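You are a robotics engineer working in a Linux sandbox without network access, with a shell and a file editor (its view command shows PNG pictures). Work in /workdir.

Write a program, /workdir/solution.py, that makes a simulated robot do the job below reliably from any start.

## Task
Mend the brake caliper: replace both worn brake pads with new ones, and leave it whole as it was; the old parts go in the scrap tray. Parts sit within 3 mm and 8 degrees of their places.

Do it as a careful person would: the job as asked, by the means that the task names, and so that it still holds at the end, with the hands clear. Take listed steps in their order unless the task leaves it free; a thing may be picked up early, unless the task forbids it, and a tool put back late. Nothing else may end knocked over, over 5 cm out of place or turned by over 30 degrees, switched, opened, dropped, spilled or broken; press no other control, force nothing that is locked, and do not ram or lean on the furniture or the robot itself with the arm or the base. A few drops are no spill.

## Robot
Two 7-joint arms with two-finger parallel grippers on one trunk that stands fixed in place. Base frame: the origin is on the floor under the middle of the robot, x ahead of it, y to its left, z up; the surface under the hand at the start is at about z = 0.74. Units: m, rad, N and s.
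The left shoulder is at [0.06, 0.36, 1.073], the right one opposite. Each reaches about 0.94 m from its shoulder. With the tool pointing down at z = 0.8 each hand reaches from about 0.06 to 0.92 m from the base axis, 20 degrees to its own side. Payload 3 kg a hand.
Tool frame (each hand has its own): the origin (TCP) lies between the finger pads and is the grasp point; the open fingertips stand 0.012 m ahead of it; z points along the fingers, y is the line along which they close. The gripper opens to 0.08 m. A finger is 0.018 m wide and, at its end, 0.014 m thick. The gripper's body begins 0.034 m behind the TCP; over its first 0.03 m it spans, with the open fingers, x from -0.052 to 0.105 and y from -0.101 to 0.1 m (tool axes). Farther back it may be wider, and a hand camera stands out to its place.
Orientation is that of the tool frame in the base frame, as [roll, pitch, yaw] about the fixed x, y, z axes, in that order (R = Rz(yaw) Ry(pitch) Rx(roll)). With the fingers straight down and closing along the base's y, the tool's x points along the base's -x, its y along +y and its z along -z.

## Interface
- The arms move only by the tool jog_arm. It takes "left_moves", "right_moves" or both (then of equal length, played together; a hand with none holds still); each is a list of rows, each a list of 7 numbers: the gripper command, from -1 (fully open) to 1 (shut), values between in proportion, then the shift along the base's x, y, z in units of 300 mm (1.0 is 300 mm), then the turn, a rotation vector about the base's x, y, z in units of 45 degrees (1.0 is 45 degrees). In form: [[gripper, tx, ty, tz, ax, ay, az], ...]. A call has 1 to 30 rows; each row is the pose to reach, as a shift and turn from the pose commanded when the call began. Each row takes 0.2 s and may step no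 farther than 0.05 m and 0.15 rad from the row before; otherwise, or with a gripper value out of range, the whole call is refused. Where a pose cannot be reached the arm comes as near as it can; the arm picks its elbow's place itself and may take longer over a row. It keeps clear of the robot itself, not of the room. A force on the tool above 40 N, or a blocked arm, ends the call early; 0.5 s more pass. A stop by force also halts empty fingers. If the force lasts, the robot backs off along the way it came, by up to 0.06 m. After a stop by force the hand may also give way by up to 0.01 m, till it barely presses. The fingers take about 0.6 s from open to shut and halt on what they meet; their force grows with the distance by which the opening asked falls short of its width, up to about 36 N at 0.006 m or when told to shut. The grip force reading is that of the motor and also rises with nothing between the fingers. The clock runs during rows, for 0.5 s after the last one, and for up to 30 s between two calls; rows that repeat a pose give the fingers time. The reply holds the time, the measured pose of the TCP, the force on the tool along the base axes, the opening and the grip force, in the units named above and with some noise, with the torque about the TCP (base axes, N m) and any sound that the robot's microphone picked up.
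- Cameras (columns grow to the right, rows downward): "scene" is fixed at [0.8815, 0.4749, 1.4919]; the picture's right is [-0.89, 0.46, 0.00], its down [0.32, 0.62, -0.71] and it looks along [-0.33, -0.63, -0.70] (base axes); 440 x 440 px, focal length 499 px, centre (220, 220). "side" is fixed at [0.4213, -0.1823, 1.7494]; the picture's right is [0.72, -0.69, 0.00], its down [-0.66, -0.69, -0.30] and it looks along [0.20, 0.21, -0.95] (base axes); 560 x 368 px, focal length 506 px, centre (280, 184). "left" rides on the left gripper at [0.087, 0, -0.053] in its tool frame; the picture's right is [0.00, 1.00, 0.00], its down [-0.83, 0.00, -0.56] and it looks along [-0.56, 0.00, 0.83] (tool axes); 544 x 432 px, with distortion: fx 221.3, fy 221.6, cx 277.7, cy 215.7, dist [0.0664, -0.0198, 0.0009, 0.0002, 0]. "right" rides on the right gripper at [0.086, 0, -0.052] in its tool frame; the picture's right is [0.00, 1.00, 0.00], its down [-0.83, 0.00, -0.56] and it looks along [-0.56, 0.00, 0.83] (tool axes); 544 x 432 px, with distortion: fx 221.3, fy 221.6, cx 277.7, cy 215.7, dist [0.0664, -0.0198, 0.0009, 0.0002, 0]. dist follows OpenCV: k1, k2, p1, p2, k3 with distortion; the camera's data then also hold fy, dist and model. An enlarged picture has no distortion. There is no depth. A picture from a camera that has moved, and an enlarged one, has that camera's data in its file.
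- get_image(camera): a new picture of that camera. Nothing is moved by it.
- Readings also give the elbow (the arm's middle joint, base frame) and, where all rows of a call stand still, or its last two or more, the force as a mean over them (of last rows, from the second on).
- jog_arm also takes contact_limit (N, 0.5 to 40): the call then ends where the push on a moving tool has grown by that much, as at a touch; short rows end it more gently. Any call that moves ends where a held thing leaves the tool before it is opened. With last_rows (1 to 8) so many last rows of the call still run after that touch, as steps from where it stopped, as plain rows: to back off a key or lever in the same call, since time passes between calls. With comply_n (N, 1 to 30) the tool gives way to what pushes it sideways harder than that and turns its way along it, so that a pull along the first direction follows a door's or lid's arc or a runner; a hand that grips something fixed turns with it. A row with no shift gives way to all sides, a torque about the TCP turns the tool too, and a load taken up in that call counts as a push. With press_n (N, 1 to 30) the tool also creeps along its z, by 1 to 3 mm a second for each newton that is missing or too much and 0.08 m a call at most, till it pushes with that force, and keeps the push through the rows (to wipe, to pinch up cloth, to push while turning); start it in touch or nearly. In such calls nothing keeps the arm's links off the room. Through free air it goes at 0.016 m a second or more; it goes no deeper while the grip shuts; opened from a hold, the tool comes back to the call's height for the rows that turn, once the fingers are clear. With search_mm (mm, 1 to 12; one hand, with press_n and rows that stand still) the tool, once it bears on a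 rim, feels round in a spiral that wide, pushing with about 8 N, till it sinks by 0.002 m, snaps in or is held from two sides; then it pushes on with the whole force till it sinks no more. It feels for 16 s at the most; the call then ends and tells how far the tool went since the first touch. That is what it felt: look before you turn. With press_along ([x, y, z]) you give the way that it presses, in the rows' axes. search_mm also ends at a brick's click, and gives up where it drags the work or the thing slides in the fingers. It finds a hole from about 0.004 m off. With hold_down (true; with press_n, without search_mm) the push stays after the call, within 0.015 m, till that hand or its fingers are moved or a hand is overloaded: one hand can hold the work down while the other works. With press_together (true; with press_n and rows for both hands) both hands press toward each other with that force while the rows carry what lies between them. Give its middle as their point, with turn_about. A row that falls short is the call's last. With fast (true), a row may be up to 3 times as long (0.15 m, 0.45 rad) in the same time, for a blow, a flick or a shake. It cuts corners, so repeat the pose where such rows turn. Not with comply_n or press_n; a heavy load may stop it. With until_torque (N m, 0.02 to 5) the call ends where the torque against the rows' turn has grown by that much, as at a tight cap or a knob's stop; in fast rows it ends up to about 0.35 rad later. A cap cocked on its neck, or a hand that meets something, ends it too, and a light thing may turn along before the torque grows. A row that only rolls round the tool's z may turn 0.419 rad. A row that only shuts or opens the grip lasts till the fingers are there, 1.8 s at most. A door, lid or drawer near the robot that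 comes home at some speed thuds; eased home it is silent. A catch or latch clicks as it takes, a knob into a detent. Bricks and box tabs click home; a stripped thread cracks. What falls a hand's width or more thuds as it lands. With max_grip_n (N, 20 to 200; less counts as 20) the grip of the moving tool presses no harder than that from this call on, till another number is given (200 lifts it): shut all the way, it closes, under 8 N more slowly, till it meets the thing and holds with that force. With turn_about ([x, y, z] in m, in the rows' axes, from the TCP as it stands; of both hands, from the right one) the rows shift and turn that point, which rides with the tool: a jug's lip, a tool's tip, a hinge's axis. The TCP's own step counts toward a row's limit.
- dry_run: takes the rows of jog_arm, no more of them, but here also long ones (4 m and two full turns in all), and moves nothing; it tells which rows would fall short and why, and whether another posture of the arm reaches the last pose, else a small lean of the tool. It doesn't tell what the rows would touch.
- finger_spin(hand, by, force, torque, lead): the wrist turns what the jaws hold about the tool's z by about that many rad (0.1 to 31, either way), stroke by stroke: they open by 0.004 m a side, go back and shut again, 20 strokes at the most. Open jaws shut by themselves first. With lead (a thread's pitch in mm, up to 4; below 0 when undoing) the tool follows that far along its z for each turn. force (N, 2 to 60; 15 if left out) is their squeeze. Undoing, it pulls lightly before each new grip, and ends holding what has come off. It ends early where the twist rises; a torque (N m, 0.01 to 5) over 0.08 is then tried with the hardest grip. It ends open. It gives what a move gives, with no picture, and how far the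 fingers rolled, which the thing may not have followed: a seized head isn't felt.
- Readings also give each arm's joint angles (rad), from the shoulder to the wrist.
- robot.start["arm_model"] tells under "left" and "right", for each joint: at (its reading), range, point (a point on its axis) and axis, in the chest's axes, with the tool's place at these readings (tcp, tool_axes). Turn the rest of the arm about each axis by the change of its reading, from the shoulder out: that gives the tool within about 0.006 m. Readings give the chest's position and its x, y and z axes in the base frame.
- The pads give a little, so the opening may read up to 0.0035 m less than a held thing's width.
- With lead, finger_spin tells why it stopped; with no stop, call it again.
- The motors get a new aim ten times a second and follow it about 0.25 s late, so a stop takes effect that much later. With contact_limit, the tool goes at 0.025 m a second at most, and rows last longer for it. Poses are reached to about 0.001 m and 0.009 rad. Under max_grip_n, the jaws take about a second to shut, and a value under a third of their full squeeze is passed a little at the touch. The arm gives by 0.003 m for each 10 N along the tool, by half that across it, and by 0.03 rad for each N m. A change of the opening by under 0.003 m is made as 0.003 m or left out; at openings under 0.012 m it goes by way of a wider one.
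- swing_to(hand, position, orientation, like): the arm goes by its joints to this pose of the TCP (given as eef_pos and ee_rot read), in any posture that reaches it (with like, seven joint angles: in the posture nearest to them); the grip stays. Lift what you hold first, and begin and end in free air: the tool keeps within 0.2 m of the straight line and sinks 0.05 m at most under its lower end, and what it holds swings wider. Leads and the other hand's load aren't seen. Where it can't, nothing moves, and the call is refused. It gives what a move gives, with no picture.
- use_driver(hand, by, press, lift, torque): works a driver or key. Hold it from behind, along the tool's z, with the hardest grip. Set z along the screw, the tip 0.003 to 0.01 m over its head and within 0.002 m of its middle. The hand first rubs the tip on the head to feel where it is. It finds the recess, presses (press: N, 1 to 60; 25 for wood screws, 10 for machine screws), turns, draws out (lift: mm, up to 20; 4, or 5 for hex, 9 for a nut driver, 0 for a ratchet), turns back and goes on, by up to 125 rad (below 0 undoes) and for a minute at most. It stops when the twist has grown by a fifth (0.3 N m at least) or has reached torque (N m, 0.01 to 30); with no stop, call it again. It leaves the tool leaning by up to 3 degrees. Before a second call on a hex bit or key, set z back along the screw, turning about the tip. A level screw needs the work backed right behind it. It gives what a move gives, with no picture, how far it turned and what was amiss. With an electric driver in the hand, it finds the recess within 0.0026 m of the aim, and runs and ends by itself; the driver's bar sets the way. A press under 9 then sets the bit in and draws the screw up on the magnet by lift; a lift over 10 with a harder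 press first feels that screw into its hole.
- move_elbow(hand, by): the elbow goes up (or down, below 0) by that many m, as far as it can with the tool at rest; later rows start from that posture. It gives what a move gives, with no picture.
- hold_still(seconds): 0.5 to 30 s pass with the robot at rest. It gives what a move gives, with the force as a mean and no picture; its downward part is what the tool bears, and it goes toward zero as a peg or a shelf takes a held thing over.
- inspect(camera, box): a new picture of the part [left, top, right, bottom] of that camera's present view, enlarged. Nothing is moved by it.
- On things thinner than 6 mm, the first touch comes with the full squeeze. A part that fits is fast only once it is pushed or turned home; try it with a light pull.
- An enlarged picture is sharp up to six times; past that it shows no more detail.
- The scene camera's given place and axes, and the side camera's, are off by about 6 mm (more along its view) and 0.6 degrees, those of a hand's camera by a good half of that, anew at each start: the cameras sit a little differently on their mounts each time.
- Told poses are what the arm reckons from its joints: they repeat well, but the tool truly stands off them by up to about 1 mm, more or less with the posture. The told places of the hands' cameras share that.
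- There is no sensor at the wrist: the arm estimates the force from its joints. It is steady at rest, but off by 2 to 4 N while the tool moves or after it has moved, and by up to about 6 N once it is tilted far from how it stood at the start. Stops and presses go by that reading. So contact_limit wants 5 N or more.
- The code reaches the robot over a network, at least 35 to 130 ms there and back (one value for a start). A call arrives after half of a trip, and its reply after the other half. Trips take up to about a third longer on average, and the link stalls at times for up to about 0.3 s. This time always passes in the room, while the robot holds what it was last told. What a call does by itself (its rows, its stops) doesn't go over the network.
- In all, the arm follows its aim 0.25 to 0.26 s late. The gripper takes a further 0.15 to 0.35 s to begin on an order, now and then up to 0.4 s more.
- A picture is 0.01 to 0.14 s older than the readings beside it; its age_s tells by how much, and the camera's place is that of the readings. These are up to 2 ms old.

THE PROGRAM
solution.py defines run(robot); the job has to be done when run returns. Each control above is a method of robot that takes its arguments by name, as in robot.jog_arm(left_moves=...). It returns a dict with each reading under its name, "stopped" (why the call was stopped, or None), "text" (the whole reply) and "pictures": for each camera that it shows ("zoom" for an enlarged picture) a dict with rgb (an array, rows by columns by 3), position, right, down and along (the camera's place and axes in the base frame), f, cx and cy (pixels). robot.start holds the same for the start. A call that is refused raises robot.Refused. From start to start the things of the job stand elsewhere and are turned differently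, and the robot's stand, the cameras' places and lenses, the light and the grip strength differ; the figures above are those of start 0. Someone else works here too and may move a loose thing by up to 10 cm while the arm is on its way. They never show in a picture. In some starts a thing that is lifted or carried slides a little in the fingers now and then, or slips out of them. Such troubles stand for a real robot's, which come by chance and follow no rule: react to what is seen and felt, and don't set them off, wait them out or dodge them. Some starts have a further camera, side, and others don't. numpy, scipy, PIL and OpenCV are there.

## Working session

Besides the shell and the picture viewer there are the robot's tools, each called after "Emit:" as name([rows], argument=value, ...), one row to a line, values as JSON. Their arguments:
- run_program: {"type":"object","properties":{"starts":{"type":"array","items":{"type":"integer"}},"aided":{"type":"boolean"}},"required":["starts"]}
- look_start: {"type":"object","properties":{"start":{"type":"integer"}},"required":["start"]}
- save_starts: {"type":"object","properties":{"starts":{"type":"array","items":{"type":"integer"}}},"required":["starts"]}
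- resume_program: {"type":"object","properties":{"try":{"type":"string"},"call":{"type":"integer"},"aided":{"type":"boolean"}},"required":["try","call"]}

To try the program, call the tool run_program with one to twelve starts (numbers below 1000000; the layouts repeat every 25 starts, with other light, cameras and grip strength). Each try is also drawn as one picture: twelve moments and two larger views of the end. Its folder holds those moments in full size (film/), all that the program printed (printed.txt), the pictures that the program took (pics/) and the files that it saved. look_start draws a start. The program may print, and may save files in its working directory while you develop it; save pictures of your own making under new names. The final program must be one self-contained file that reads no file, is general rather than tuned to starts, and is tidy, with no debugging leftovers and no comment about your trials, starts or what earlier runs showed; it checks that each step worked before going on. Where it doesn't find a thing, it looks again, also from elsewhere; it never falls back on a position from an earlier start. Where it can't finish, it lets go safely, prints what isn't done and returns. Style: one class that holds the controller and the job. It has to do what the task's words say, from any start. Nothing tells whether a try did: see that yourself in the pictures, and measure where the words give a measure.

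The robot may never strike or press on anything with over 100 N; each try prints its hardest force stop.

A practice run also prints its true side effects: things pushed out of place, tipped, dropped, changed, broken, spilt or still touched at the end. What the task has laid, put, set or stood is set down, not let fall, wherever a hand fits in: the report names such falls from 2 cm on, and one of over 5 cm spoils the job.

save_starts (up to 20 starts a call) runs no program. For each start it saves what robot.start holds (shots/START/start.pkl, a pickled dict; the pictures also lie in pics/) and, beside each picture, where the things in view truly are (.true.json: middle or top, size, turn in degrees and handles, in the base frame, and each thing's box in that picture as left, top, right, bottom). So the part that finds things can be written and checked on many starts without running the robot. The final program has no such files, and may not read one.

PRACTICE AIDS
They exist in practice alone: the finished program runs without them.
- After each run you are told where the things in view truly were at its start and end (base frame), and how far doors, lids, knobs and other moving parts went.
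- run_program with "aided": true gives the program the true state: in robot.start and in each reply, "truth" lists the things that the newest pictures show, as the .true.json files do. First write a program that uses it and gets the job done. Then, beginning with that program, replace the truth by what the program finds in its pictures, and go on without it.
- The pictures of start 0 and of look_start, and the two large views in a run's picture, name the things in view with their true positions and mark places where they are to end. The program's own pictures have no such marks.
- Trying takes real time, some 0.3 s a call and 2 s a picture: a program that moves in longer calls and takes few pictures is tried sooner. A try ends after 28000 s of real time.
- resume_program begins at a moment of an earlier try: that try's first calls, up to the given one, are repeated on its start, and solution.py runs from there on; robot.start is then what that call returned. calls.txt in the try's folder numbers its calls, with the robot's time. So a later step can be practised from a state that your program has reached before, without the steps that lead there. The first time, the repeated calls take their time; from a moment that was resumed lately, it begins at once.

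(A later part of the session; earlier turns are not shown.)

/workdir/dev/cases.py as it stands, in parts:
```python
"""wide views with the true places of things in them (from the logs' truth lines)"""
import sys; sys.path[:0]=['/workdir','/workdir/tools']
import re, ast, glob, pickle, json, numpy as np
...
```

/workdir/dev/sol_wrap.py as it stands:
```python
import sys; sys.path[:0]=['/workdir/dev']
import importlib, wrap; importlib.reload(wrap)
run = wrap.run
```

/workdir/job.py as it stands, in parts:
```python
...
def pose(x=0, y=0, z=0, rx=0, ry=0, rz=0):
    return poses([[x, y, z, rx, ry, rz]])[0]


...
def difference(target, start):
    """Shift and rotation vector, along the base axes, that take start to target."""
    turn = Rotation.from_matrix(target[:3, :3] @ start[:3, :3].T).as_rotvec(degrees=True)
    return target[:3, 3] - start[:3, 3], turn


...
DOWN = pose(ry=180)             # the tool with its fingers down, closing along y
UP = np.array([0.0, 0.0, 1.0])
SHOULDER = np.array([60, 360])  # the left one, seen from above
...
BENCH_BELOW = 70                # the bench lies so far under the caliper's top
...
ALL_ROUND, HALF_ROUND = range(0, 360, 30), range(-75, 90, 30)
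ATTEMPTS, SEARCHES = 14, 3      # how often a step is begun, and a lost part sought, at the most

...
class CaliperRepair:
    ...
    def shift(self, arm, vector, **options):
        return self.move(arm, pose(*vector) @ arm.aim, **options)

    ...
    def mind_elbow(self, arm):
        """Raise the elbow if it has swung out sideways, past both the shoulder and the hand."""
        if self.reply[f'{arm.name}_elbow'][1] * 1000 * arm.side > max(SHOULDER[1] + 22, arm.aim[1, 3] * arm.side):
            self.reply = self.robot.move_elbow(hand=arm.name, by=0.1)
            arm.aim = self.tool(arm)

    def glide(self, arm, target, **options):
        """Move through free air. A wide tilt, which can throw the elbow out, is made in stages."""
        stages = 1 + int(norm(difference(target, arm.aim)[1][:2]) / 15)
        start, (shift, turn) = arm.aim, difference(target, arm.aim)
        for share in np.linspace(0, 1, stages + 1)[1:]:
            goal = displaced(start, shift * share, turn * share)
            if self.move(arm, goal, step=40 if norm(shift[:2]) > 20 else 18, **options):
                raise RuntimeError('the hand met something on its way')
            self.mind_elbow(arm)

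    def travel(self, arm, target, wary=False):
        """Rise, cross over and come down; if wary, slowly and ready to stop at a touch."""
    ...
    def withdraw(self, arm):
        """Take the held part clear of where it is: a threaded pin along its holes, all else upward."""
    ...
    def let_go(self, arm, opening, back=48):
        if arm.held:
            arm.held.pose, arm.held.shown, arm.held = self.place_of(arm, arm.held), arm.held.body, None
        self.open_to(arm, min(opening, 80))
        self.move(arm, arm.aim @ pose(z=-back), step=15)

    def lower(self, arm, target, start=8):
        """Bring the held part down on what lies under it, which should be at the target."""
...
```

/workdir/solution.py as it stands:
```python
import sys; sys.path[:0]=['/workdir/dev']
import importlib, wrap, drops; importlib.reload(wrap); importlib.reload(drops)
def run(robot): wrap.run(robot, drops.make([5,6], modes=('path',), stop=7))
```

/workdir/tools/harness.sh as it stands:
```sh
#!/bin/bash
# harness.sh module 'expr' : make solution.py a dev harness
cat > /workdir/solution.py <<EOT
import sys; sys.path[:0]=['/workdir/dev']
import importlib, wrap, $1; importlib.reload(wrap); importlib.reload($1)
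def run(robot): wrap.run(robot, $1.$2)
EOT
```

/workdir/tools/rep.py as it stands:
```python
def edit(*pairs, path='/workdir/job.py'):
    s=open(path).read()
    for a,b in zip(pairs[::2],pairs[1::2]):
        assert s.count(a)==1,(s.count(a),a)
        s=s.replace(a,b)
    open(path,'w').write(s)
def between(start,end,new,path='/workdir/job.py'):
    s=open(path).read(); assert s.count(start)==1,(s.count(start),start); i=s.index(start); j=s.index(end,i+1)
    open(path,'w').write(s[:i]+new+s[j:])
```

```bash
cd /workdir; awk '/^[0-9]+ /{n=$1} n>=268&&n<=345' runs/040_start153/log.txt | grep -v "LOOK\|fit v" | sed -E 's/  +/ /g' | cut -c1-200; for r in runs/038_*; do echo $r $(grep -o " l t .* ey [0-9.]*" $r/log.txt | grep -o "ey [0-9.]*" | sort | tail -1) $(grep -c "leant" $r/log.txt); done
```

```text
268 attempt/find/examine/travel/glide l t 387.0 [434.5 -12.7 854.7 -9.1 33.6 -31.7] F [-1.2 0. -0.8] w 58.0 g 0 ey 0.26 
269 attempt/find/examine/travel/glide l t 388.4 [439.8 -12.6 854.8 -2. 44.3 -6.4] F [-2.2 0.5 -0.1] w 58.0 g 0 ey 0.26 
270 attempt/find/examine/travel/glide l t 391.6 [439.4 -13.5 790. -2.1 44.3 -6.6] F [-0.6 0.6 -0.1] w 58.0 g 0 ey 0.24 
 T new brake pad (0.402, -0.01, 0.744) -90.0 90
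273 attempt/grasp/travel/glide l t 402.8 [437.1 -9.4 782.8 -2. 48.3 -1.8] F [ 0.2 -1.2 0.1] w 58.0 g 0 ey 0.25 
274 attempt/grasp/approach l t 403.6 [426.4 -8.5 772.3 -2. 48.3 -1.9] F [-1. -1. -0.5] w 58.0 g 0 ey 0.25 
275 attempt/grasp/approach l t 404.4 [423.7 -9.4 770.5 -2. 48.3 -1.9] F [-0.4 -1.5 -0.7] w 58.0 g 0 ey 0.25 
276 attempt/grasp/approach l t 405.1 [421.1 -9.2 767.1 -0.9 48.2 -1. ] F [ 0. -1.2 0.2] w 58.0 g 0 ey 0.25 
277 attempt/grasp l t 406.7 [407. -9.8 755.3 -0.9 48.3 -1.1] F [0.1 0.3 0.6] w 58.0 g 0 ey 0.24 
278 attempt/grasp l t 408.3 [406.6 -9.3 755.5 -1.5 48.3 -1.3] F [0.7 0.7 0.2] w 43.5 g 19 ey 0.25 
279 attempt/grasp l t 409.2 [406.5 -9.3 755.5 -1.5 48.3 -1.3] F [0.7 0.7 0.1] w 43.5 g 18 ey 0.25 
280 attempt/withdraw/shift l t 411.6 [406.7 -10. 815. -1.5 48.3 -1.3] F [ 1. -2. -2.1] w 43.5 g 19 ey 0.26 
 T new brake pad (0.402, -0.01, 0.804) -90.0 90
282 attempt/straighten/swing/travel/glide l t 413.3 [407. -9.1 873.9 -1.5 48.3 -1.3] F [-0.2 0.1 -0.2] w 43.5 g 18 ey 0.27 
283 attempt/straighten/swing/travel/glide l t 414.7 [407.1 -9.7 873.4 -10.1 36.8 -28.2] F [-1.2 0.2 -0.1] w 43.5 g 19 ey 0.26 
284 attempt/straighten/swing/travel/glide l t 416.0 [407.2 -9.4 873.5 -11.6 23.4 -50. ] F [ 0. -0.8 -2.8] w 43.5 g 19 ey 0.27 
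285 attempt/straighten/swing/travel/glide l t 417.4 [406.8 -10. 873.5 -8. 10.9 -70. ] F [-0.7 -1.1 -3.7] w 43.5 g 18 ey 0.28 
286 attempt/straighten/swing/travel/glide l t 418.8 [407.3 -9.4 873.9 -0. -0.2 -90.2] F [-1.9 -1.2 -1.3] w 43.5 g 19 ey 0.29 
287 attempt/straighten/swing/travel/glide l t 420.2 [ 406.8 -10.1 874.5 -6.6 -9.6 -111.2] F [-1.8 -1.8 -2.2] w 43.5 g 18 ey 0.31 
288 attempt/straighten/swing/travel/glide l t 421.5 [ 407.1 -9.5 874.3 -9.4 -20.8 -132. ] F [-0.3 -0.6 0.9] w 43.5 g 19 ey 0.33 
289 attempt/straighten/swing/travel/glide l t 422.9 [ 407.7 -9.8 873.5 -7.8 -32.3 -153.8] F [-0.1 -1.4 -1.5] w 43.5 g 19 ey 0.35 
290 attempt/straighten/swing/travel/glide l t 424.3 [407.8 -9.6 873.7 -0. -42. 179.8] F [-1.1 -1.4 0.5] w 43.5 g 19 ey 0.35 
291 attempt/straighten/swing/travel/glide l t 425.7 [407.3 -9.9 812.4 -0. -42. 179.8] F [-1.1 -0.8 0.3] w 43.5 g 19 ey 0.34 
292 attempt/straighten/swing/lower l t 426.7 [407.9 -10. 781.1 -0.1 -42. 179.9] F [ 0.1 -0.3 -0.9] w 43.5 g 19 ey 0.34 
293 attempt/straighten/swing/lower l t 428.6 [408. -9.7 772.8 -0. -41.9 179.8] F [ 0.4 -0.6 1. ] w 43.5 g 19 ey 0.34 stopped in row 6 (left hand): the force on the tool changed by as much as was asked
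294 attempt/straighten/swing l t 429.4 [410.1 -9.7 773.1 0.2 -37.9 179.8] F [-2.5 0. 9.8] w 43.7 g 19 ey 0.34 
295 attempt/straighten/swing l t 430.2 [410.9 -10.2 773.2 0.2 -33.5 179.7] F [-3.4 1.5 7.2] w 43.7 g 19 ey 0.33 
296 attempt/straighten/swing l t 430.9 [413.4 -10.1 773.7 0. -29.1 179.8] F [-3.7 0.4 6.4] w 43.7 g 19 ey 0.33 
297 attempt/straighten/swing l t 431.7 [414.9 -10.4 773.7 0.3 -24.6 179.6] F [-3.5 -0.4 6.2] w 43.7 g 19 ey 0.33 
298 attempt/straighten/swing l t 432.5 [416.4 -10.5 774. 0.2 -20.2 179.7] F [-1.5 -1.3 7.9] w 43.7 g 19 ey 0.33 
299 attempt/straighten/shift l t 433.9 [417.1 -9.1 795.4 -0.1 -20. 179.8] F [ 0. -1. -2.2] w 43.5 g 19 ey 0.33 
 T new brake pad (0.406, -0.009, 0.79) 90.0 9
302 attempt/set_aside/travel/glide l t 435.8 [417.5 -8.7 878.5 -0. -20. 179.8] F [-1.2 -2. -1. ] w 43.5 g 19 ey 0.35 
303 attempt/set_aside/travel/glide l t 437.8 [ 433.3 27.8 879.2 -4. -9.9 -134.9] F [ 0. -1.2 -2.4] w 43.5 g 19 ey 0.34 
304 attempt/set_aside/travel/glide l t 439.9 [448.3 65.4 879. 0.2 -0.2 -90.3] F [-1. -1.3 -2.4] w 43.5 g 19 ey 0.32 
305 attempt/set_aside/travel/glide l t 443.3 [479.6 139.6 878.6 -0. -11. -0.3] F [-2.1 -1.1 -1.6] w 43.5 g 19 ey 0.32 
306 attempt/set_aside/travel/glide l t 444.4 [568.3 139.6 878.1 -0. -10.9 -0.4] F [-1.5 -2.1 -0.2] w 43.5 g 19 ey 0.32 
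307 attempt/set_aside/travel/glide l t 447.6 [568.1 139.5 814.6 -0. -11. -0.4] F [-1.5 -1.2 -0.6] w 43.5 g 19 ey 0.31 
 T new brake pad (0.578, 0.139, 0.808) -90.0 0
310 attempt/set_aside/lower l t 448.7 [567.8 139.4 807.8 -0.1 -11.7 -0.4] F [-2.3 -2.2 0.6] w 43.5 g 19 ey 0.31 
311 attempt/set_aside/lower l t 451.3 [568.3 140. 793.2 -0. -11.7 -0.4] F [-1.3 -0.5 -0.9] w 43.5 g 19 ey 0.30 stopped in row 10 (left hand): the force on the tool changed by as much as was asked; the
312 attempt/set_aside/lower l t 452.1 [567.3 139.4 807.2 0.1 -11.1 -0.4] F [-1.4 -1.6 -1.8] w 43.5 g 19 ey 0.31 
313 attempt/set_aside/lower l t 455.6 [567.7 140.1 783.5 0.1 -11.1 -0.4] F [-1.9 -0.6 -0.1] w 43.5 g 19 ey 0.30 stopped in row 14 (left hand): the force on the tool changed by as much as was asked; th
314 attempt/set_aside/let_go/open_to l t 457.4 [568.4 139.4 783.4 0.1 -11.1 -0.4] F [-0.6 -1.7 -0.5] w 59.5 g 0 ey 0.30 
315 attempt/set_aside/let_go l t 458.8 [559. 139.7 830.4 0. -11.2 -0.4] F [-1.4 -1.7 -1.1] w 59.5 g 0 ey 0.31 
 T new brake pad (0.58, 0.14, 0.776) -90.0 7
318 attempt/find/examine/travel/glide l t 469.7 [558.5 139.5 855.4 0. -11.4 -0.5] F [-1.5 -0.8 -1. ] w 37.5 g 0 ey 0.32 
319 attempt/find/examine/travel/glide l t 472.8 [570.5 138.9 856.1 -0.1 -0.3 -90.3] F [-1.4 -3.3 -1.2] w 37.5 g 0 ey 0.37 
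320 attempt/find/examine/travel/glide l t 476.6 [ 579. 136.8 856.7 -0.6 -2. -168.5] F [-1.7 -0.1 -1.5] w 37.5 g 0 ey 0.40 the left forearm leant on something, up to 27 N | stopped in row 12 (left hand
PRINT far new pad: stopped in row 12 (left hand): the arm was blocked; the commanded pose is now the measured one
321 recover/mind_elbow l t 477.9 [ 579.1 136.3 856.7 -0.6 -2. -168.4] F [-0.9 1.1 -1.7] w 37.5 g 0 ey 0.33 left hand out of reach, approached as far as the arm can: row 1
322 recover/let_go/open_to l t 479.3 [ 579. 136.4 856.4 -0.7 -2. -168.4] F [-1.2 1.4 -1.7] w 37.5 g 0 ey 0.33 
323 recover/let_go l t 480.3 [ 580.2 135.9 887.2 -0.6 -1.9 -168.4] F [-1.4 -1.2 -0.1] w 37.5 g 0 ey 0.33 
325 attempt/find/examine/travel/glide l t 481.6 [ 581.5 140.2 849.7 -0.3 -2.4 -179.8] F [-1.4 -1.6 -1.2] w 37.5 g 0 ey 0.34 
328 attempt/grasp/travel/glide l t 483.0 [ 586.1 139. 841.2 -0.2 -6.6 -179.8] F [-0.5 -1.1 -0.8] w 37.5 g 0 ey 0.34 
329 attempt/grasp/approach l t 483.7 [ 584. 139.5 826.8 -0.2 -6.7 -179.8] F [-0.6 -1.1 -2.1] w 37.5 g 0 ey 0.34 
330 attempt/grasp/approach l t 484.5 [ 583.2 138.6 823.3 -0.2 -6.6 -179.8] F [-0.6 -2.1 -1.3] w 37.5 g 0 ey 0.34 
331 attempt/grasp/approach l t 485.3 [583.6 139. 819. -0. -6.9 179.8] F [ 0.2 -2.8 -0.5] w 37.5 g 0 ey 0.34 
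332 attempt/grasp l t 486.9 [580.6 138.7 801.2 -0. -6.9 179.8] F [-1. -0.9 -1.3] w 37.5 g 0 ey 0.34 
333 attempt/grasp l t 488.0 [581.1 139.2 800.9 -0.1 -6.9 179.8] F [-0.8 0.1 -1.4] w 19.6 g 32 ey 0.34 
334 attempt/grasp l t 489.0 [581.1 139.2 801. -0.1 -6.9 179.8] F [-0.6 0.1 -1.4] w 19.6 g 33 ey 0.34 
335 attempt/withdraw/shift l t 491.4 [587.5 138.9 860. -0.1 -6.9 179.8] F [-0.3 -1.2 0.3] w 19.6 g 31 ey 0.34 
336 attempt/fit_pad/slide_in/line_up/travel/glide l t 492.4 [587.6 139.3 894.8 -0.1 -6.9 179.8] F [-1.2 -1.6 -1.6] w 19.6 g 32 ey 0.34 
337 attempt/fit_pad/slide_in/line_up/travel/glide l t 493.7 [480.4 139.2 894.6 -0. -6.9 179.8] F [-1. -0.8 -1.2] w 19.6 g 32 ey 0.33 
338 attempt/fit_pad/slide_in/line_up/travel/glide l t 496.8 [479.9 39.8 895.2 0.1 0.1 -90.6] F [ 0. -1. 0.1] w 19.6 g 33 ey 0.30 
339 attempt/fit_pad/slide_in/line_up/travel/glide l t 499.8 [480.1 -59.2 895.5 -0.1 -0.2 -0.6] F [-0.7 -2.3 -1.1] w 19.6 g 32 ey 0.24 
340 attempt/fit_pad/slide_in/line_up/travel/glide l t 501.2 [614.8 -59.9 895.7 -0.3 -0.2 -0.3] F [-0.9 -0.2 -0.8] w 19.6 g 32 ey 0.23 
341 attempt/fit_pad/slide_in/line_up/travel/glide l t 502.0 [615.2 -59.4 886. -0.3 -0.3 -0.3] F [-1. 0.4 -0.5] w 19.6 g 32 ey 0.22 
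 T new brake pad (0.613, -0.06, 0.862) 90.0 1
343 attempt/fit_pad/slide_in/approach l t 503.1 [612.7 -59.5 876.1 0.4 -0.4 -0.3] F [-0.6 -1. -0.8] w 19.6 g 32 ey 0.22 
344 attempt/fit_pad/slide_in/approach l t 503.9 [613.2 -59.9 871.2 0.8 0. -0.3] F [-0.1 -0.9 -0.8] w 19.6 g 32 ey 0.22 
345 attempt/fit_pad/slide_in/approach l t 504.7 [613.3 -60.1 867.1 0.7 -0.8 -0.3] F [-1.6 -1.6 -0.4] w 19.6 g 32 ey 0.22 
runs/038_start125 ey 0.40 0
runs/038_start126 ey 0.41 0
runs/038_start127 ey 0.45 0
runs/038_start128 ey 0.37 0
runs/038_start129 ey 0.37 0
runs/038_start130 ey 0.40 0
runs/038_start131 ey 0.37 0
runs/038_start132 ey 0.42 0
runs/038_start133 ey 0.42 0
runs/038_start134 ey 0.39 0
runs/038_start135 ey 0.40 0
runs/038_start136 ey 0.46 0
```

View /workdir/runs/040_start153/film.png

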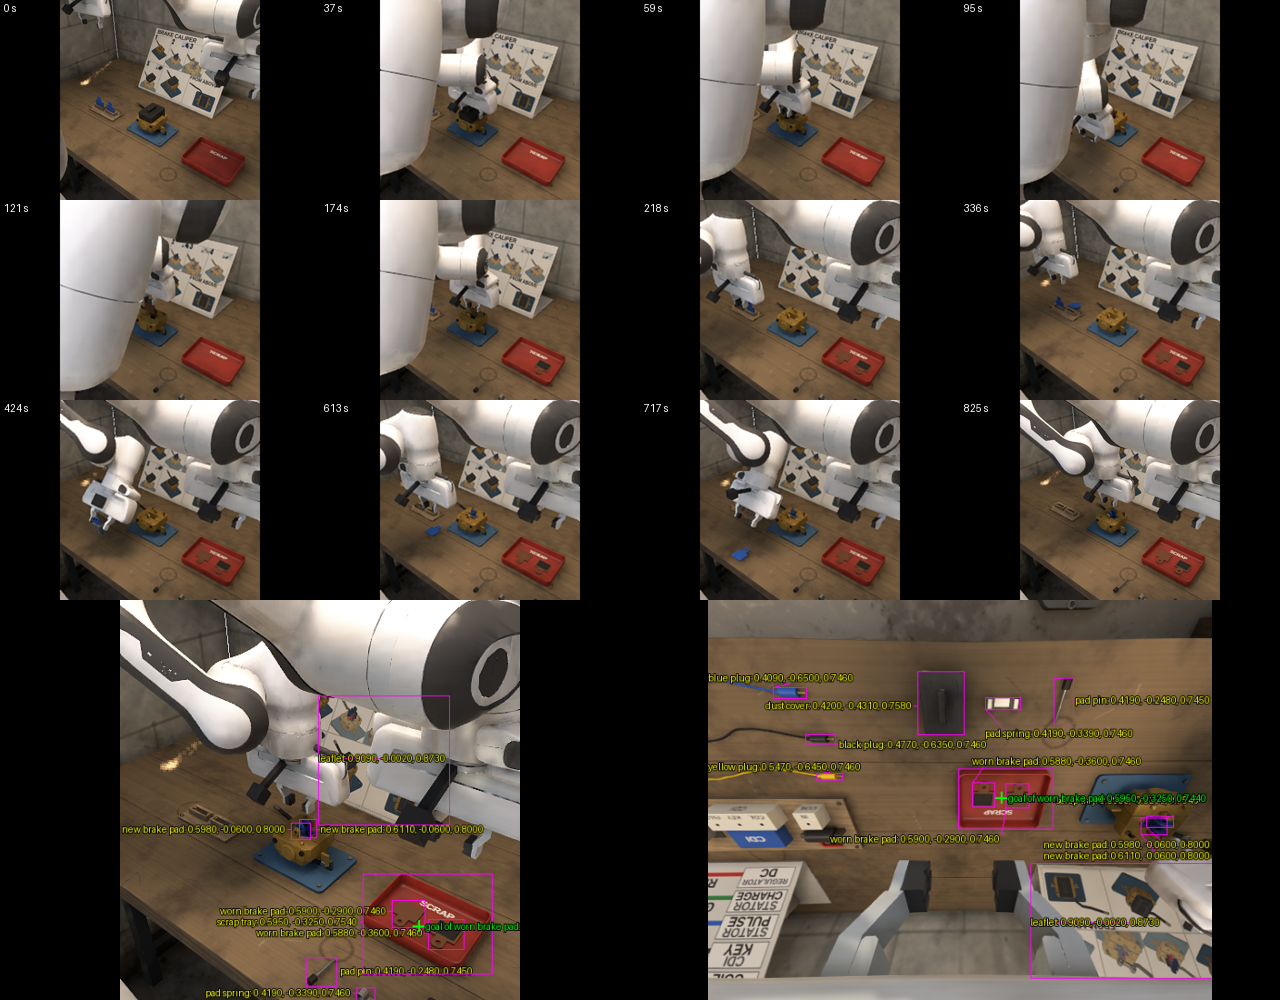

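```bash
cd /workdir; cat > /tmp/e.py <<'EOF'
import sys; sys.path.insert(0,'/workdir/tools')
from rep import *
edit('''        """Raise the elbow if it has swung out sideways, past both the shoulder and the hand."""
        if self.reply[f'{arm.name}_elbow'][1] * 1000 * arm.side > max(SHOULDER[1] + 22, arm.aim[1, 3] * arm.side):
''','''        """Raise the elbow if it has swung out past the hand, and past the shoulder or to the work area's left end."""
        limit = min(SHOULDER[1] + 22, self.work_area[1][1] - 65 if arm is self.left else np.inf)
        if self.reply[f'{arm.name}_elbow'][1] * 1000 * arm.side > max(limit, arm.aim[1, 3] * arm.side):
''',
'''        """Move through free air. A wide tilt, which can throw the elbow out, is made in stages."""
        stages = 1 + int(norm(difference(target, arm.aim)[1][:2]) / 15)
        start, (shift, turn) = arm.aim, difference(target, arm.aim)
''','''        """Move through free air. A wide tilt or turn, which can throw the elbow out, is made in stages."""
        start, (shift, turn) = arm.aim, difference(target, arm.aim)
        stages = 1 + int(max(norm(turn[:2]) / 15, abs(turn[2]) / 50))
''',
'ATTEMPTS, SEARCHES = 14, 3 ','ATTEMPTS, SEARCHES = 20, 3 ',
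'''        if arm.held:
            self.withdraw(arm)
            self.travel(arm, arm.caliper @ pose(-170, 90 * arm.side, 0) @ DOWN)
            self.shift(arm, -BENCH_BELOW * UP, step=3, contact_limit=6)
''','''        if arm.held:
            with suppress(*self.troubles):
                self.withdraw(arm)
                self.travel(arm, arm.caliper @ pose(-170, 90 * arm.side, 0) @ DOWN)
                self.shift(arm, -BENCH_BELOW * UP, step=3, contact_limit=6)
''')
EOF
python3 /tmp/e.py; awk 'length>120' job.py; python3 -c "import job"; cp dev/sol_wrap.py solution.py
```

```text
(no output)
```

Emit:
run_program(starts=[175,176,177,178,179,180,181,182,183,184,185,186], aided=true)

```text
start 175: the program ran to its end; ended at 459 s after 411 calls; force stops 0; side effects: none; picture: runs/041_start175/film.png
truly, at the start (base frame, m): new brake pad middle [0.629, 0.209, 0.776], turned -90.0 degrees; new brake pad middle [0.629, 0.141, 0.776], turned -90.0 degrees; dust cover middle [0.655, -0.06, 0.828], turned -90.0 degrees; scrap tray top [0.645, -0.325, 0.744], turned -90.0 degrees; scrap tray middle [0.645, -0.325, 0.754], turned -90.0 degrees
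truly, at the end (base frame, m): new brake pad middle [0.649, -0.06, 0.8], turned -90.0 degrees; new brake pad middle [0.662, -0.06, 0.8], turned 89.0 degrees; dust cover middle [0.655, -0.06, 0.828], turned -90.0 degrees; worn brake pad middle [0.64, -0.361, 0.746], turned -90.0 degrees; worn brake pad middle [0.641, -0.289, 0.746], turned 90.0 degrees; scrap tray top [0.645, -0.325, 0.744], turned -90.0 degrees; scrap tray middle [0.645, -0.325, 0.754], turned -90.0 degrees; black plug middle [0.527, -0.635, 0.746], turned -180.0 degrees; blue plug middle [0.459, -0.65, 0.746], turned -180.0 degrees; yellow plug middle [0.597, -0.645, 0.746], turned -180.0 degrees

start 176: the program ran to its end; ended at 461 s after 378 calls; force stops 0; side effects: none; picture: runs/041_start176/film.png
truly, at the start (base frame, m): new brake pad middle [0.729, 0.259, 0.776], turned -90.0 degrees; new brake pad middle [0.729, 0.191, 0.776], turned -90.0 degrees; dust cover middle [0.755, -0.01, 0.828], turned -90.0 degrees; scrap tray top [0.745, -0.275, 0.744], turned -90.0 degrees; scrap tray middle [0.745, -0.275, 0.754], turned -90.0 degrees
truly, at the end (base frame, m): new brake pad middle [0.749, -0.009, 0.8], turned -90.0 degrees; new brake pad middle [0.761, -0.01, 0.8], turned 90.0 degrees; dust cover middle [0.755, -0.01, 0.828], turned -90.0 degrees; worn brake pad middle [0.74, -0.31, 0.746], turned -90.0 degrees; worn brake pad middle [0.74, -0.24, 0.746], turned 90.0 degrees; scrap tray top [0.745, -0.275, 0.744], turned -90.0 degrees; blue plug middle [0.559, -0.6, 0.746], turned -180.0 degrees; black plug middle [0.627, -0.585, 0.746], turned -180.0 degrees; scrap tray middle [0.745, -0.275, 0.754], turned -90.0 degrees

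start 177: the program ran to its end; ended at 461 s after 375 calls; force stops 0; side effects: none; picture: runs/041_start177/film.png
truly, at the start (base frame, m): new brake pad middle [0.729, 0.259, 0.776], turned -90.0 degrees; new brake pad middle [0.729, 0.191, 0.776], turned -90.0 degrees; dust cover middle [0.755, -0.01, 0.828], turned -90.0 degrees; scrap tray top [0.745, -0.275, 0.744], turned -90.0 degrees; scrap tray middle [0.745, -0.275, 0.754], turned -90.0 degrees
truly, at the end (base frame, m): new brake pad middle [0.748, -0.01, 0.8], turned -90.0 degrees; new brake pad middle [0.761, -0.01, 0.8], turned 90.0 degrees; dust cover middle [0.755, -0.01, 0.828], turned -90.0 degrees; worn brake pad middle [0.739, -0.31, 0.746], turned -90.0 degrees; worn brake pad middle [0.738, -0.24, 0.746], turned 90.0 degrees; scrap tray top [0.745, -0.275, 0.744], turned -90.0 degrees; blue plug middle [0.559, -0.6, 0.746], turned -180.0 degrees; black plug middle [0.627, -0.585, 0.746], turned -180.0 degrees; scrap tray middle [0.745, -0.275, 0.754], turned -90.0 degrees

start 178: the program ran to its end; ended at 480 s after 409 calls; force stops 0; side effects: none; picture: runs/041_start178/film.png
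truly, at the start (base frame, m): new brake pad middle [0.579, 0.209, 0.776], turned -90.0 degrees; new brake pad middle [0.579, 0.141, 0.776], turned -90.0 degrees; dust cover middle [0.605, -0.06, 0.828], turned -90.0 degrees; scrap tray top [0.595, -0.325, 0.744], turned -90.0 degrees; scrap tray middle [0.595, -0.325, 0.754], turned -90.0 degrees
truly, at the end (base frame, m): new brake pad middle [0.599, -0.06, 0.8], turned -90.0 degrees; new brake pad middle [0.611, -0.059, 0.8], turned 90.0 degrees; dust cover middle [0.605, -0.06, 0.828], turned -90.0 degrees; worn brake pad middle [0.589, -0.36, 0.746], turned -90.0 degrees; worn brake pad middle [0.589, -0.29, 0.746], turned 90.0 degrees; scrap tray top [0.595, -0.325, 0.744], turned -90.0 degrees; scrap tray middle [0.595, -0.325, 0.754], turned -90.0 degrees; black plug middle [0.477, -0.635, 0.746], turned -180.0 degrees; blue plug middle [0.409, -0.65, 0.746], turned -180.0 degrees; yellow plug middle [0.547, -0.645, 0.746], turned -180.0 degrees

start 179: the program ran to its end; ended at 463 s after 406 calls; force stops 0; side effects: none; picture: runs/041_start179/film.png
truly, at the start (base frame, m): new brake pad middle [0.579, 0.209, 0.776], turned -90.0 degrees; new brake pad middle [0.579, 0.141, 0.776], turned -90.0 degrees; dust cover middle [0.605, -0.06, 0.828], turned -90.0 degrees; scrap tray top [0.595, -0.325, 0.744], turned -90.0 degrees; scrap tray middle [0.595, -0.325, 0.754], turned -90.0 degrees; leaflet middle [0.833, 0.021, 0.873], turned -86.0 degrees
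truly, at the end (base frame, m): new brake pad middle [0.599, -0.059, 0.8], turned -90.0 degrees; new brake pad middle [0.612, -0.059, 0.8], turned 90.0 degrees; dust cover middle [0.605, -0.06, 0.828], turned -90.0 degrees; worn brake pad middle [0.589, -0.36, 0.746], turned -90.0 degrees; worn brake pad middle [0.589, -0.289, 0.746], turned 90.0 degrees; scrap tray top [0.595, -0.325, 0.744], turned -90.0 degrees; scrap tray middle [0.595, -0.325, 0.754], turned -90.0 degrees; black plug middle [0.477, -0.635, 0.746], turned -180.0 degrees; blue plug middle [0.409, -0.65, 0.746], turned -180.0 degrees; yellow plug middle [0.547, -0.645, 0.746], turned -180.0 degrees

start 180: the program ran to its end; ended at 443 s after 384 calls; force stops 0; side effects: none; picture: runs/041_start180/film.png
truly, at the start (base frame, m): new brake pad middle [0.679, 0.259, 0.776], turned -90.0 degrees; new brake pad middle [0.679, 0.191, 0.776], turned -90.0 degrees; dust cover middle [0.705, -0.01, 0.828], turned -90.0 degrees; scrap tray top [0.695, -0.275, 0.744], turned -90.0 degrees; scrap tray middle [0.695, -0.275, 0.754], turned -90.0 degrees; leaflet middle [0.936, -0.051, 0.873], turned -95.0 degrees
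truly, at the end (base frame, m): new brake pad middle [0.699, -0.009, 0.8], turned -90.0 degrees; new brake pad middle [0.711, -0.01, 0.8], turned 90.0 degrees; dust cover middle [0.705, -0.01, 0.828], turned -90.0 degrees; worn brake pad middle [0.687, -0.309, 0.746], turned -90.0 degrees; worn brake pad middle [0.689, -0.239, 0.746], turned 90.0 degrees; scrap tray top [0.695, -0.275, 0.744], turned -90.0 degrees; scrap tray middle [0.695, -0.275, 0.754], turned -90.0 degrees; blue plug middle [0.509, -0.6, 0.746], turned -180.0 degrees; black plug middle [0.577, -0.585, 0.746], turned -180.0 degrees; yellow plug middle [0.647, -0.595, 0.746], turned -180.0 degrees

start 181: the program ran to its end; ended at 445 s after 376 calls; force stops 0; side effects: none; picture: runs/041_start181/film.png
truly, at the start (base frame, m): new brake pad middle [0.579, 0.259, 0.776], turned -90.0 degrees; new brake pad middle [0.579, 0.191, 0.776], turned -90.0 degrees; dust cover middle [0.605, -0.01, 0.828], turned -90.0 degrees; scrap tray top [0.595, -0.275, 0.744], turned -90.0 degrees; scrap tray middle [0.595, -0.275, 0.754], turned -90.0 degrees; leaflet middle [0.841, -0.075, 0.873], turned -84.0 degrees
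truly, at the end (base frame, m): new brake pad middle [0.598, -0.009, 0.8], turned -90.0 degrees; new brake pad middle [0.612, -0.009, 0.8], turned 90.0 degrees; dust cover middle [0.605, -0.01, 0.828], turned -90.0 degrees; worn brake pad middle [0.592, -0.31, 0.746], turned -90.0 degrees; worn brake pad middle [0.592, -0.24, 0.746], turned 89.0 degrees; scrap tray top [0.595, -0.275, 0.744], turned -90.0 degrees; scrap tray middle [0.595, -0.275, 0.754], turned -90.0 degrees; black plug middle [0.477, -0.585, 0.746], turned -180.0 degrees; blue plug middle [0.409, -0.6, 0.746], turned -180.0 degrees; yellow plug middle [0.547, -0.595, 0.746], turned -180.0 degrees

start 182: the program ran to its end; ended at 432 s after 379 calls; force stops 0; side effects: none; picture: runs/041_start182/film.png
truly, at the start (base frame, m): new brake pad middle [0.629, 0.359, 0.776], turned -90.0 degrees; new brake pad middle [0.629, 0.291, 0.776], turned -90.0 degrees; dust cover middle [0.655, 0.09, 0.828], turned -90.0 degrees; scrap tray top [0.645, -0.175, 0.744], turned -90.0 degrees; scrap tray middle [0.645, -0.175, 0.754], turned -90.0 degrees
truly, at the end (base frame, m): new brake pad middle [0.649, 0.09, 0.8], turned -90.0 degrees; new brake pad middle [0.662, 0.091, 0.8], turned 90.0 degrees; dust cover middle [0.655, 0.09, 0.828], turned -90.0 degrees; worn brake pad middle [0.641, -0.209, 0.746], turned -90.0 degrees; worn brake pad middle [0.64, -0.14, 0.746], turned 90.0 degrees; scrap tray top [0.645, -0.175, 0.744], turned -90.0 degrees; scrap tray middle [0.645, -0.175, 0.754], turned -90.0 degrees; black plug middle [0.527, -0.485, 0.746], turned -180.0 degrees; blue plug middle [0.459, -0.5, 0.746], turned -180.0 degrees; yellow plug middle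 [0.597, -0.495, 0.746], turned -180.0 degrees

start 183: the program ran to its end; ended at 450 s after 379 calls; force stops 0; side effects: none; picture: runs/041_start183/film.png
truly, at the start (base frame, m): new brake pad middle [0.729, 0.309, 0.776], turned -90.0 degrees; new brake pad middle [0.729, 0.241, 0.776], turned -90.0 degrees; dust cover middle [0.755, 0.04, 0.828], turned -90.0 degrees; scrap tray top [0.745, -0.225, 0.744], turned -90.0 degrees; scrap tray middle [0.745, -0.225, 0.754], turned -90.0 degrees
truly, at the end (base frame, m): new brake pad middle [0.748, 0.04, 0.8], turned -90.0 degrees; new brake pad middle [0.761, 0.04, 0.8], turned 90.0 degrees; dust cover middle [0.755, 0.04, 0.828], turned -90.0 degrees; worn brake pad middle [0.739, -0.261, 0.746], turned -90.0 degrees; worn brake pad middle [0.738, -0.19, 0.746], turned 90.0 degrees; scrap tray top [0.745, -0.225, 0.744], turned -90.0 degrees; blue plug middle [0.559, -0.55, 0.746], turned -180.0 degrees; black plug middle [0.627, -0.535, 0.746], turned -180.0 degrees; scrap tray middle [0.745, -0.225, 0.754], turned -90.0 degrees

start 184: the program ran to its end; ended at 431 s after 370 calls; force stops 0; side effects: none; picture: runs/041_start184/film.png
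truly, at the start (base frame, m): new brake pad middle [0.679, 0.259, 0.776], turned -90.0 degrees; new brake pad middle [0.679, 0.191, 0.776], turned -90.0 degrees; dust cover middle [0.705, -0.01, 0.828], turned -90.0 degrees; scrap tray top [0.695, -0.275, 0.744], turned -90.0 degrees; scrap tray middle [0.695, -0.275, 0.754], turned -90.0 degrees
truly, at the end (base frame, m): new brake pad middle [0.698, -0.01, 0.8], turned -90.0 degrees; new brake pad middle [0.711, -0.01, 0.8], turned 90.0 degrees; dust cover middle [0.705, -0.01, 0.828], turned -90.0 degrees; worn brake pad middle [0.69, -0.312, 0.746], turned -91.0 degrees; worn brake pad middle [0.691, -0.242, 0.746], turned 90.0 degrees; scrap tray top [0.695, -0.275, 0.744], turned -90.0 degrees; scrap tray middle [0.695, -0.275, 0.754], turned -90.0 degrees; blue plug middle [0.509, -0.6, 0.746], turned -180.0 degrees; black plug middle [0.577, -0.585, 0.746], turned -180.0 degrees; yellow plug middle [0.647, -0.595, 0.746], turned -180.0 degrees

start 185: the program ran to its end; ended at 439 s after 383 calls; force stops 0; side effects: none; picture: runs/041_start185/film.png
truly, at the start (base frame, m): new brake pad middle [0.579, 0.309, 0.776], turned -90.0 degrees; new brake pad middle [0.579, 0.241, 0.776], turned -90.0 degrees; dust cover middle [0.605, 0.04, 0.828], turned -90.0 degrees; scrap tray top [0.595, -0.225, 0.744], turned -90.0 degrees; scrap tray middle [0.595, -0.225, 0.754], turned -90.0 degrees; leaflet middle [0.839, -0.014, 0.873], turned -95.0 degrees
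truly, at the end (base frame, m): new brake pad middle [0.598, 0.04, 0.8], turned -90.0 degrees; new brake pad middle [0.611, 0.04, 0.8], turned 90.0 degrees; dust cover middle [0.605, 0.04, 0.828], turned -90.0 degrees; worn brake pad middle [0.588, -0.259, 0.746], turned -90.0 degrees; worn brake pad middle [0.589, -0.189, 0.746], turned 90.0 degrees; scrap tray top [0.595, -0.225, 0.744], turned -90.0 degrees; scrap tray middle [0.595, -0.225, 0.754], turned -90.0 degrees; black plug middle [0.477, -0.535, 0.746], turned -180.0 degrees; blue plug middle [0.409, -0.55, 0.746], turned -180.0 degrees; yellow plug middle [0.547, -0.545, 0.746], turned -180.0 degrees

start 186: the program ran to its end; ended at 460 s after 384 calls; force stops 0; side effects: none; picture: runs/041_start186/film.png
truly, at the start (base frame, m): new brake pad middle [0.579, 0.359, 0.776], turned -90.0 degrees; new brake pad middle [0.579, 0.291, 0.776], turned -90.0 degrees; dust cover middle [0.605, 0.09, 0.828], turned -90.0 degrees; scrap tray top [0.595, -0.175, 0.744], turned -90.0 degrees; scrap tray middle [0.595, -0.175, 0.754], turned -90.0 degrees; leaflet middle [0.852, 0.12, 0.873], turned -80.0 degrees
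truly, at the end (base frame, m): new brake pad middle [0.599, 0.09, 0.8], turned -90.0 degrees; new brake pad middle [0.612, 0.09, 0.8], turned 90.0 degrees; dust cover middle [0.605, 0.09, 0.828], turned -90.0 degrees; worn brake pad middle [0.589, -0.21, 0.746], turned -90.0 degrees; worn brake pad middle [0.588, -0.141, 0.746], turned 90.0 degrees; scrap tray top [0.595, -0.175, 0.744], turned -90.0 degrees; scrap tray middle [0.595, -0.175, 0.754], turned -90.0 degrees; black plug middle [0.477, -0.485, 0.746], turned -180.0 degrees; blue plug middle [0.409, -0.5, 0.746], turned -180.0 degrees; yellow plug middle [0.547, -0.495, 0.746], turned -180.0 degrees
[171] far worn pad: stopped in row 5 (right hand): the held thing left the tool; the commanded pose is now the measu
```

```bash
cd /workdir; cp job.py dev/job_041.py; for r in runs/041_*; do echo $r $(grep -o " l t .* ey [0-9.]*" $r/log.txt | grep -o "ey [0-9.]*" | sort | tail -1) leant=$(grep -c "leant" $r/log.txt) elbow=$(grep -c mind_elbow $r/log.txt) snaps=$(grep -c "snap" $r/log.txt) lineups=$(grep -c "LOOK.*line_up" $r/log.txt) thud=$(grep -c thud $r/log.txt); done; tools/harness.sh drops "make([0], modes=('lip',), attempts=14, stop=1)"
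```

```text
runs/041_start175 ey 0.39 leant=0 elbow=27 snaps=2 lineups=5 thud=0
runs/041_start176 ey 0.41 leant=0 elbow=8 snaps=2 lineups=5 thud=0
runs/041_start177 ey 0.40 leant=0 elbow=5 snaps=2 lineups=5 thud=0
runs/041_start178 ey 0.37 leant=0 elbow=26 snaps=2 lineups=5 thud=0
runs/041_start179 ey 0.38 leant=0 elbow=21 snaps=2 lineups=5 thud=0
runs/041_start180 ey 0.39 leant=0 elbow=5 snaps=2 lineups=5 thud=0
runs/041_start181 ey 0.37 leant=0 elbow=1 snaps=2 lineups=5 thud=0
runs/041_start182 ey 0.41 leant=0 elbow=6 snaps=2 lineups=5 thud=0
runs/041_start183 ey 0.40 leant=0 elbow=4 snaps=2 lineups=5 thud=0
runs/041_start184 ey 0.38 leant=0 elbow=3 snaps=2 lineups=5 thud=0
runs/041_start185 ey 0.41 leant=0 elbow=8 snaps=2 lineups=5 thud=0
runs/041_start186 ey 0.43 leant=0 elbow=6 snaps=2 lineups=5 thud=0
```

Emit:
run_program(starts=[200,201,203,207,208,210], aided=true)

```text
start 200: the program ran to its end; ended at 282 s after 170 calls; force stops 0; side effects: none; picture: runs/042_start200/film.png
truly, at the start (base frame, m): new brake pad middle [0.629, 0.209, 0.776], turned -90.0 degrees; new brake pad middle [0.629, 0.141, 0.776], turned -90.0 degrees; dust cover middle [0.655, -0.06, 0.828], turned -90.0 degrees; scrap tray top [0.645, -0.325, 0.744], turned -90.0 degrees; scrap tray middle [0.645, -0.325, 0.754], turned -90.0 degrees; leaflet middle [0.916, -0.025, 0.873], turned -83.0 degrees
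truly, at the end (base frame, m): new brake pad middle [0.629, 0.209, 0.776], turned -90.0 degrees; new brake pad middle [0.629, 0.141, 0.776], turned -90.0 degrees; pad spring middle [0.655, -0.06, 0.816], turned -90.0 degrees; pad pin middle [0.649, -0.06, 0.819], turned -90.0 degrees; dust cover middle [0.459, -0.431, 0.758], turned 91.0 degrees; worn brake pad middle [0.646, -0.06, 0.8], turned -90.0 degrees; worn brake pad middle [0.664, -0.06, 0.8], turned 90.0 degrees; scrap tray top [0.645, -0.325, 0.744], turned -90.0 degrees; scrap tray middle [0.645, -0.325, 0.754], turned -90.0 degrees; black plug middle [0.527, -0.635, 0.746], turned -180.0 degrees; blue plug middle [0.459, -0.65, 0.746], turned -180.0 degrees; yellow plug middle [0.597, -0.645, 0.746], turned -180.0 degrees
ok 0 cover [23-164] at -60 0 49 > -117 5 -51 y-6 t180 rrrr |  is not upright yet

start 201: the program ran to its end; ended at 298 s after 178 calls; force stops 0; side effects: none; picture: runs/042_start201/film.png
truly, at the start (base frame, m): new brake pad middle [0.729, 0.259, 0.776], turned -90.0 degrees; new brake pad middle [0.729, 0.191, 0.776], turned -90.0 degrees; dust cover middle [0.755, -0.01, 0.828], turned -90.0 degrees; scrap tray top [0.745, -0.275, 0.744], turned -90.0 degrees; scrap tray middle [0.745, -0.275, 0.754], turned -90.0 degrees
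truly, at the end (base frame, m): new brake pad middle [0.729, 0.259, 0.776], turned -90.0 degrees; new brake pad middle [0.729, 0.191, 0.776], turned -90.0 degrees; pad spring middle [0.755, -0.01, 0.816], turned -90.0 degrees; pad pin middle [0.749, -0.01, 0.819], turned -90.0 degrees; dust cover middle [0.566, -0.381, 0.758], turned 90.0 degrees; worn brake pad middle [0.746, -0.01, 0.8], turned -90.0 degrees; worn brake pad middle [0.764, -0.01, 0.8], turned 90.0 degrees; scrap tray top [0.745, -0.275, 0.744], turned -90.0 degrees; blue plug middle [0.559, -0.6, 0.746], turned -180.0 degrees; black plug middle [0.627, -0.585, 0.746], turned -180.0 degrees; scrap tray middle [0.745, -0.275, 0.754], turned -90.0 degrees
ok 0 cover [20-172] at -55 0 50 > -121 2 -51 y-4 t180 rrrr |  is not upright yet

start 203: the program ran to its end; ended at 287 s after 161 calls; force stops 0; side effects: none; picture: runs/042_start203/film.png
truly, at the start (base frame, m): new brake pad middle [0.579, 0.209, 0.776], turned -90.0 degrees; new brake pad middle [0.579, 0.141, 0.776], turned -90.0 degrees; dust cover middle [0.605, -0.06, 0.828], turned -90.0 degrees; scrap tray top [0.595, -0.325, 0.744], turned -90.0 degrees; scrap tray middle [0.595, -0.325, 0.754], turned -90.0 degrees
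truly, at the end (base frame, m): new brake pad middle [0.579, 0.209, 0.776], turned -90.0 degrees; new brake pad middle [0.579, 0.141, 0.776], turned -90.0 degrees; pad spring middle [0.605, -0.06, 0.816], turned -90.0 degrees; pad pin middle [0.599, -0.06, 0.819], turned -90.0 degrees; dust cover middle [0.414, -0.429, 0.758], turned 90.0 degrees; worn brake pad middle [0.596, -0.06, 0.8], turned -90.0 degrees; worn brake pad middle [0.614, -0.06, 0.8], turned 90.0 degrees; scrap tray top [0.576, -0.325, 0.744], turned -91.0 degrees; scrap tray middle [0.576, -0.325, 0.754], turned -91.0 degrees; black plug middle [0.477, -0.635, 0.746], turned -180.0 degrees; blue plug middle [0.409, -0.65, 0.746], turned -180.0 degrees; yellow plug middle [0.547, -0.645, 0.746], turned -180.0 degrees
ok 0 cover [23-155] at -56 -1 49 > -114 -12 -51 y-11 t180 rrrr | stopped in row 1 (right ha;  is not upright yet

start 207: the program ran to its end; ended at 288 s after 159 calls; force stops 0; side effects: none; picture: runs/042_start207/film.png
truly, at the start (base frame, m): new brake pad middle [0.629, 0.359, 0.776], turned -90.0 degrees; new brake pad middle [0.629, 0.291, 0.776], turned -90.0 degrees; dust cover middle [0.655, 0.09, 0.828], turned -90.0 degrees; scrap tray top [0.645, -0.175, 0.744], turned -90.0 degrees; scrap tray middle [0.645, -0.175, 0.754], turned -90.0 degrees
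truly, at the end (base frame, m): new brake pad middle [0.629, 0.359, 0.776], turned -90.0 degrees; new brake pad middle [0.629, 0.291, 0.776], turned -90.0 degrees; pad spring middle [0.655, 0.09, 0.816], turned -90.0 degrees; pad pin middle [0.649, 0.09, 0.819], turned -90.0 degrees; dust cover middle [0.464, 0.46, 0.758], turned 90.0 degrees; worn brake pad middle [0.646, 0.09, 0.8], turned -90.0 degrees; worn brake pad middle [0.664, 0.09, 0.8], turned 90.0 degrees; scrap tray top [0.645, -0.175, 0.744], turned -90.0 degrees; scrap tray middle [0.645, -0.175, 0.754], turned -90.0 degrees; black plug middle [0.527, -0.485, 0.746], turned -180.0 degrees; blue plug middle [0.459, -0.5, 0.746], turned -180.0 degrees; yellow plug middle [0.597, -0.495, 0.746], turned -180.0 degrees
ok 0 cover [20-154] at -48 0 50 > -160 0 -51 y-1 t180 rrrr |  is not upright yet

start 208: the program ran to its end; ended at 246 s after 81 calls; force stops 0; side effects: none; picture: runs/042_start208/film.png
truly, at the start (base frame, m): new brake pad middle [0.729, 0.309, 0.776], turned -90.0 degrees; new brake pad middle [0.729, 0.241, 0.776], turned -90.0 degrees; dust cover middle [0.755, 0.04, 0.828], turned -90.0 degrees; scrap tray top [0.745, -0.225, 0.744], turned -90.0 degrees; scrap tray middle [0.745, -0.225, 0.754], turned -90.0 degrees; leaflet middle [0.996, 0.003, 0.873], turned -94.0 degrees
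truly, at the end (base frame, m): new brake pad middle [0.729, 0.309, 0.776], turned -90.0 degrees; new brake pad middle [0.729, 0.241, 0.776], turned -90.0 degrees; pad spring middle [0.755, 0.04, 0.816], turned -90.0 degrees; pad pin middle [0.749, 0.04, 0.819], turned -90.0 degrees; dust cover middle [0.57, 0.417, 0.758], turned -91.0 degrees; worn brake pad middle [0.746, 0.04, 0.8], turned -90.0 degrees; worn brake pad middle [0.764, 0.04, 0.8], turned 90.0 degrees; scrap tray top [0.745, -0.225, 0.744], turned -90.0 degrees; blue plug middle [0.559, -0.55, 0.746], turned -180.0 degrees; black plug middle [0.627, -0.535, 0.746], turned -180.0 degrees; scrap tray middle [0.745, -0.225, 0.754], turned -90.0 degrees
ok 0 cover [20-79] at -51 0 50 > -219 1 -52 y0 t0 rr

start 210: the program ran to its end; ended at 308 s after 161 calls; force stops 0; side effects: none; picture: runs/042_start210/film.png
truly, at the start (base frame, m): new brake pad middle [0.579, 0.309, 0.776], turned -90.0 degrees; new brake pad middle [0.579, 0.241, 0.776], turned -90.0 degrees; dust cover middle [0.605, 0.04, 0.828], turned -90.0 degrees; scrap tray top [0.595, -0.225, 0.744], turned -90.0 degrees; scrap tray middle [0.595, -0.225, 0.754], turned -90.0 degrees; leaflet middle [0.839, -0.014, 0.873], turned -95.0 degrees
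truly, at the end (base frame, m): new brake pad middle [0.579, 0.309, 0.776], turned -90.0 degrees; new brake pad middle [0.579, 0.241, 0.776], turned -90.0 degrees; pad spring middle [0.605, 0.04, 0.816], turned -90.0 degrees; pad pin middle [0.599, 0.04, 0.819], turned -90.0 degrees; dust cover middle [0.41, 0.409, 0.758], turned 90.0 degrees; worn brake pad middle [0.596, 0.04, 0.8], turned -90.0 degrees; worn brake pad middle [0.614, 0.04, 0.8], turned 90.0 degrees; scrap tray top [0.595, -0.225, 0.744], turned -90.0 degrees; scrap tray middle [0.595, -0.225, 0.754], turned -90.0 degrees; black plug middle [0.477, -0.535, 0.746], turned -180.0 degrees; blue plug middle [0.409, -0.55, 0.746], turned -180.0 degrees; yellow plug middle [0.547, -0.545, 0.746], turned -180.0 degrees
ok 0 cover [20-155] at -48 1 50 > -159 1 -51 y-1 t180 rrrr |  is not upright yet
```

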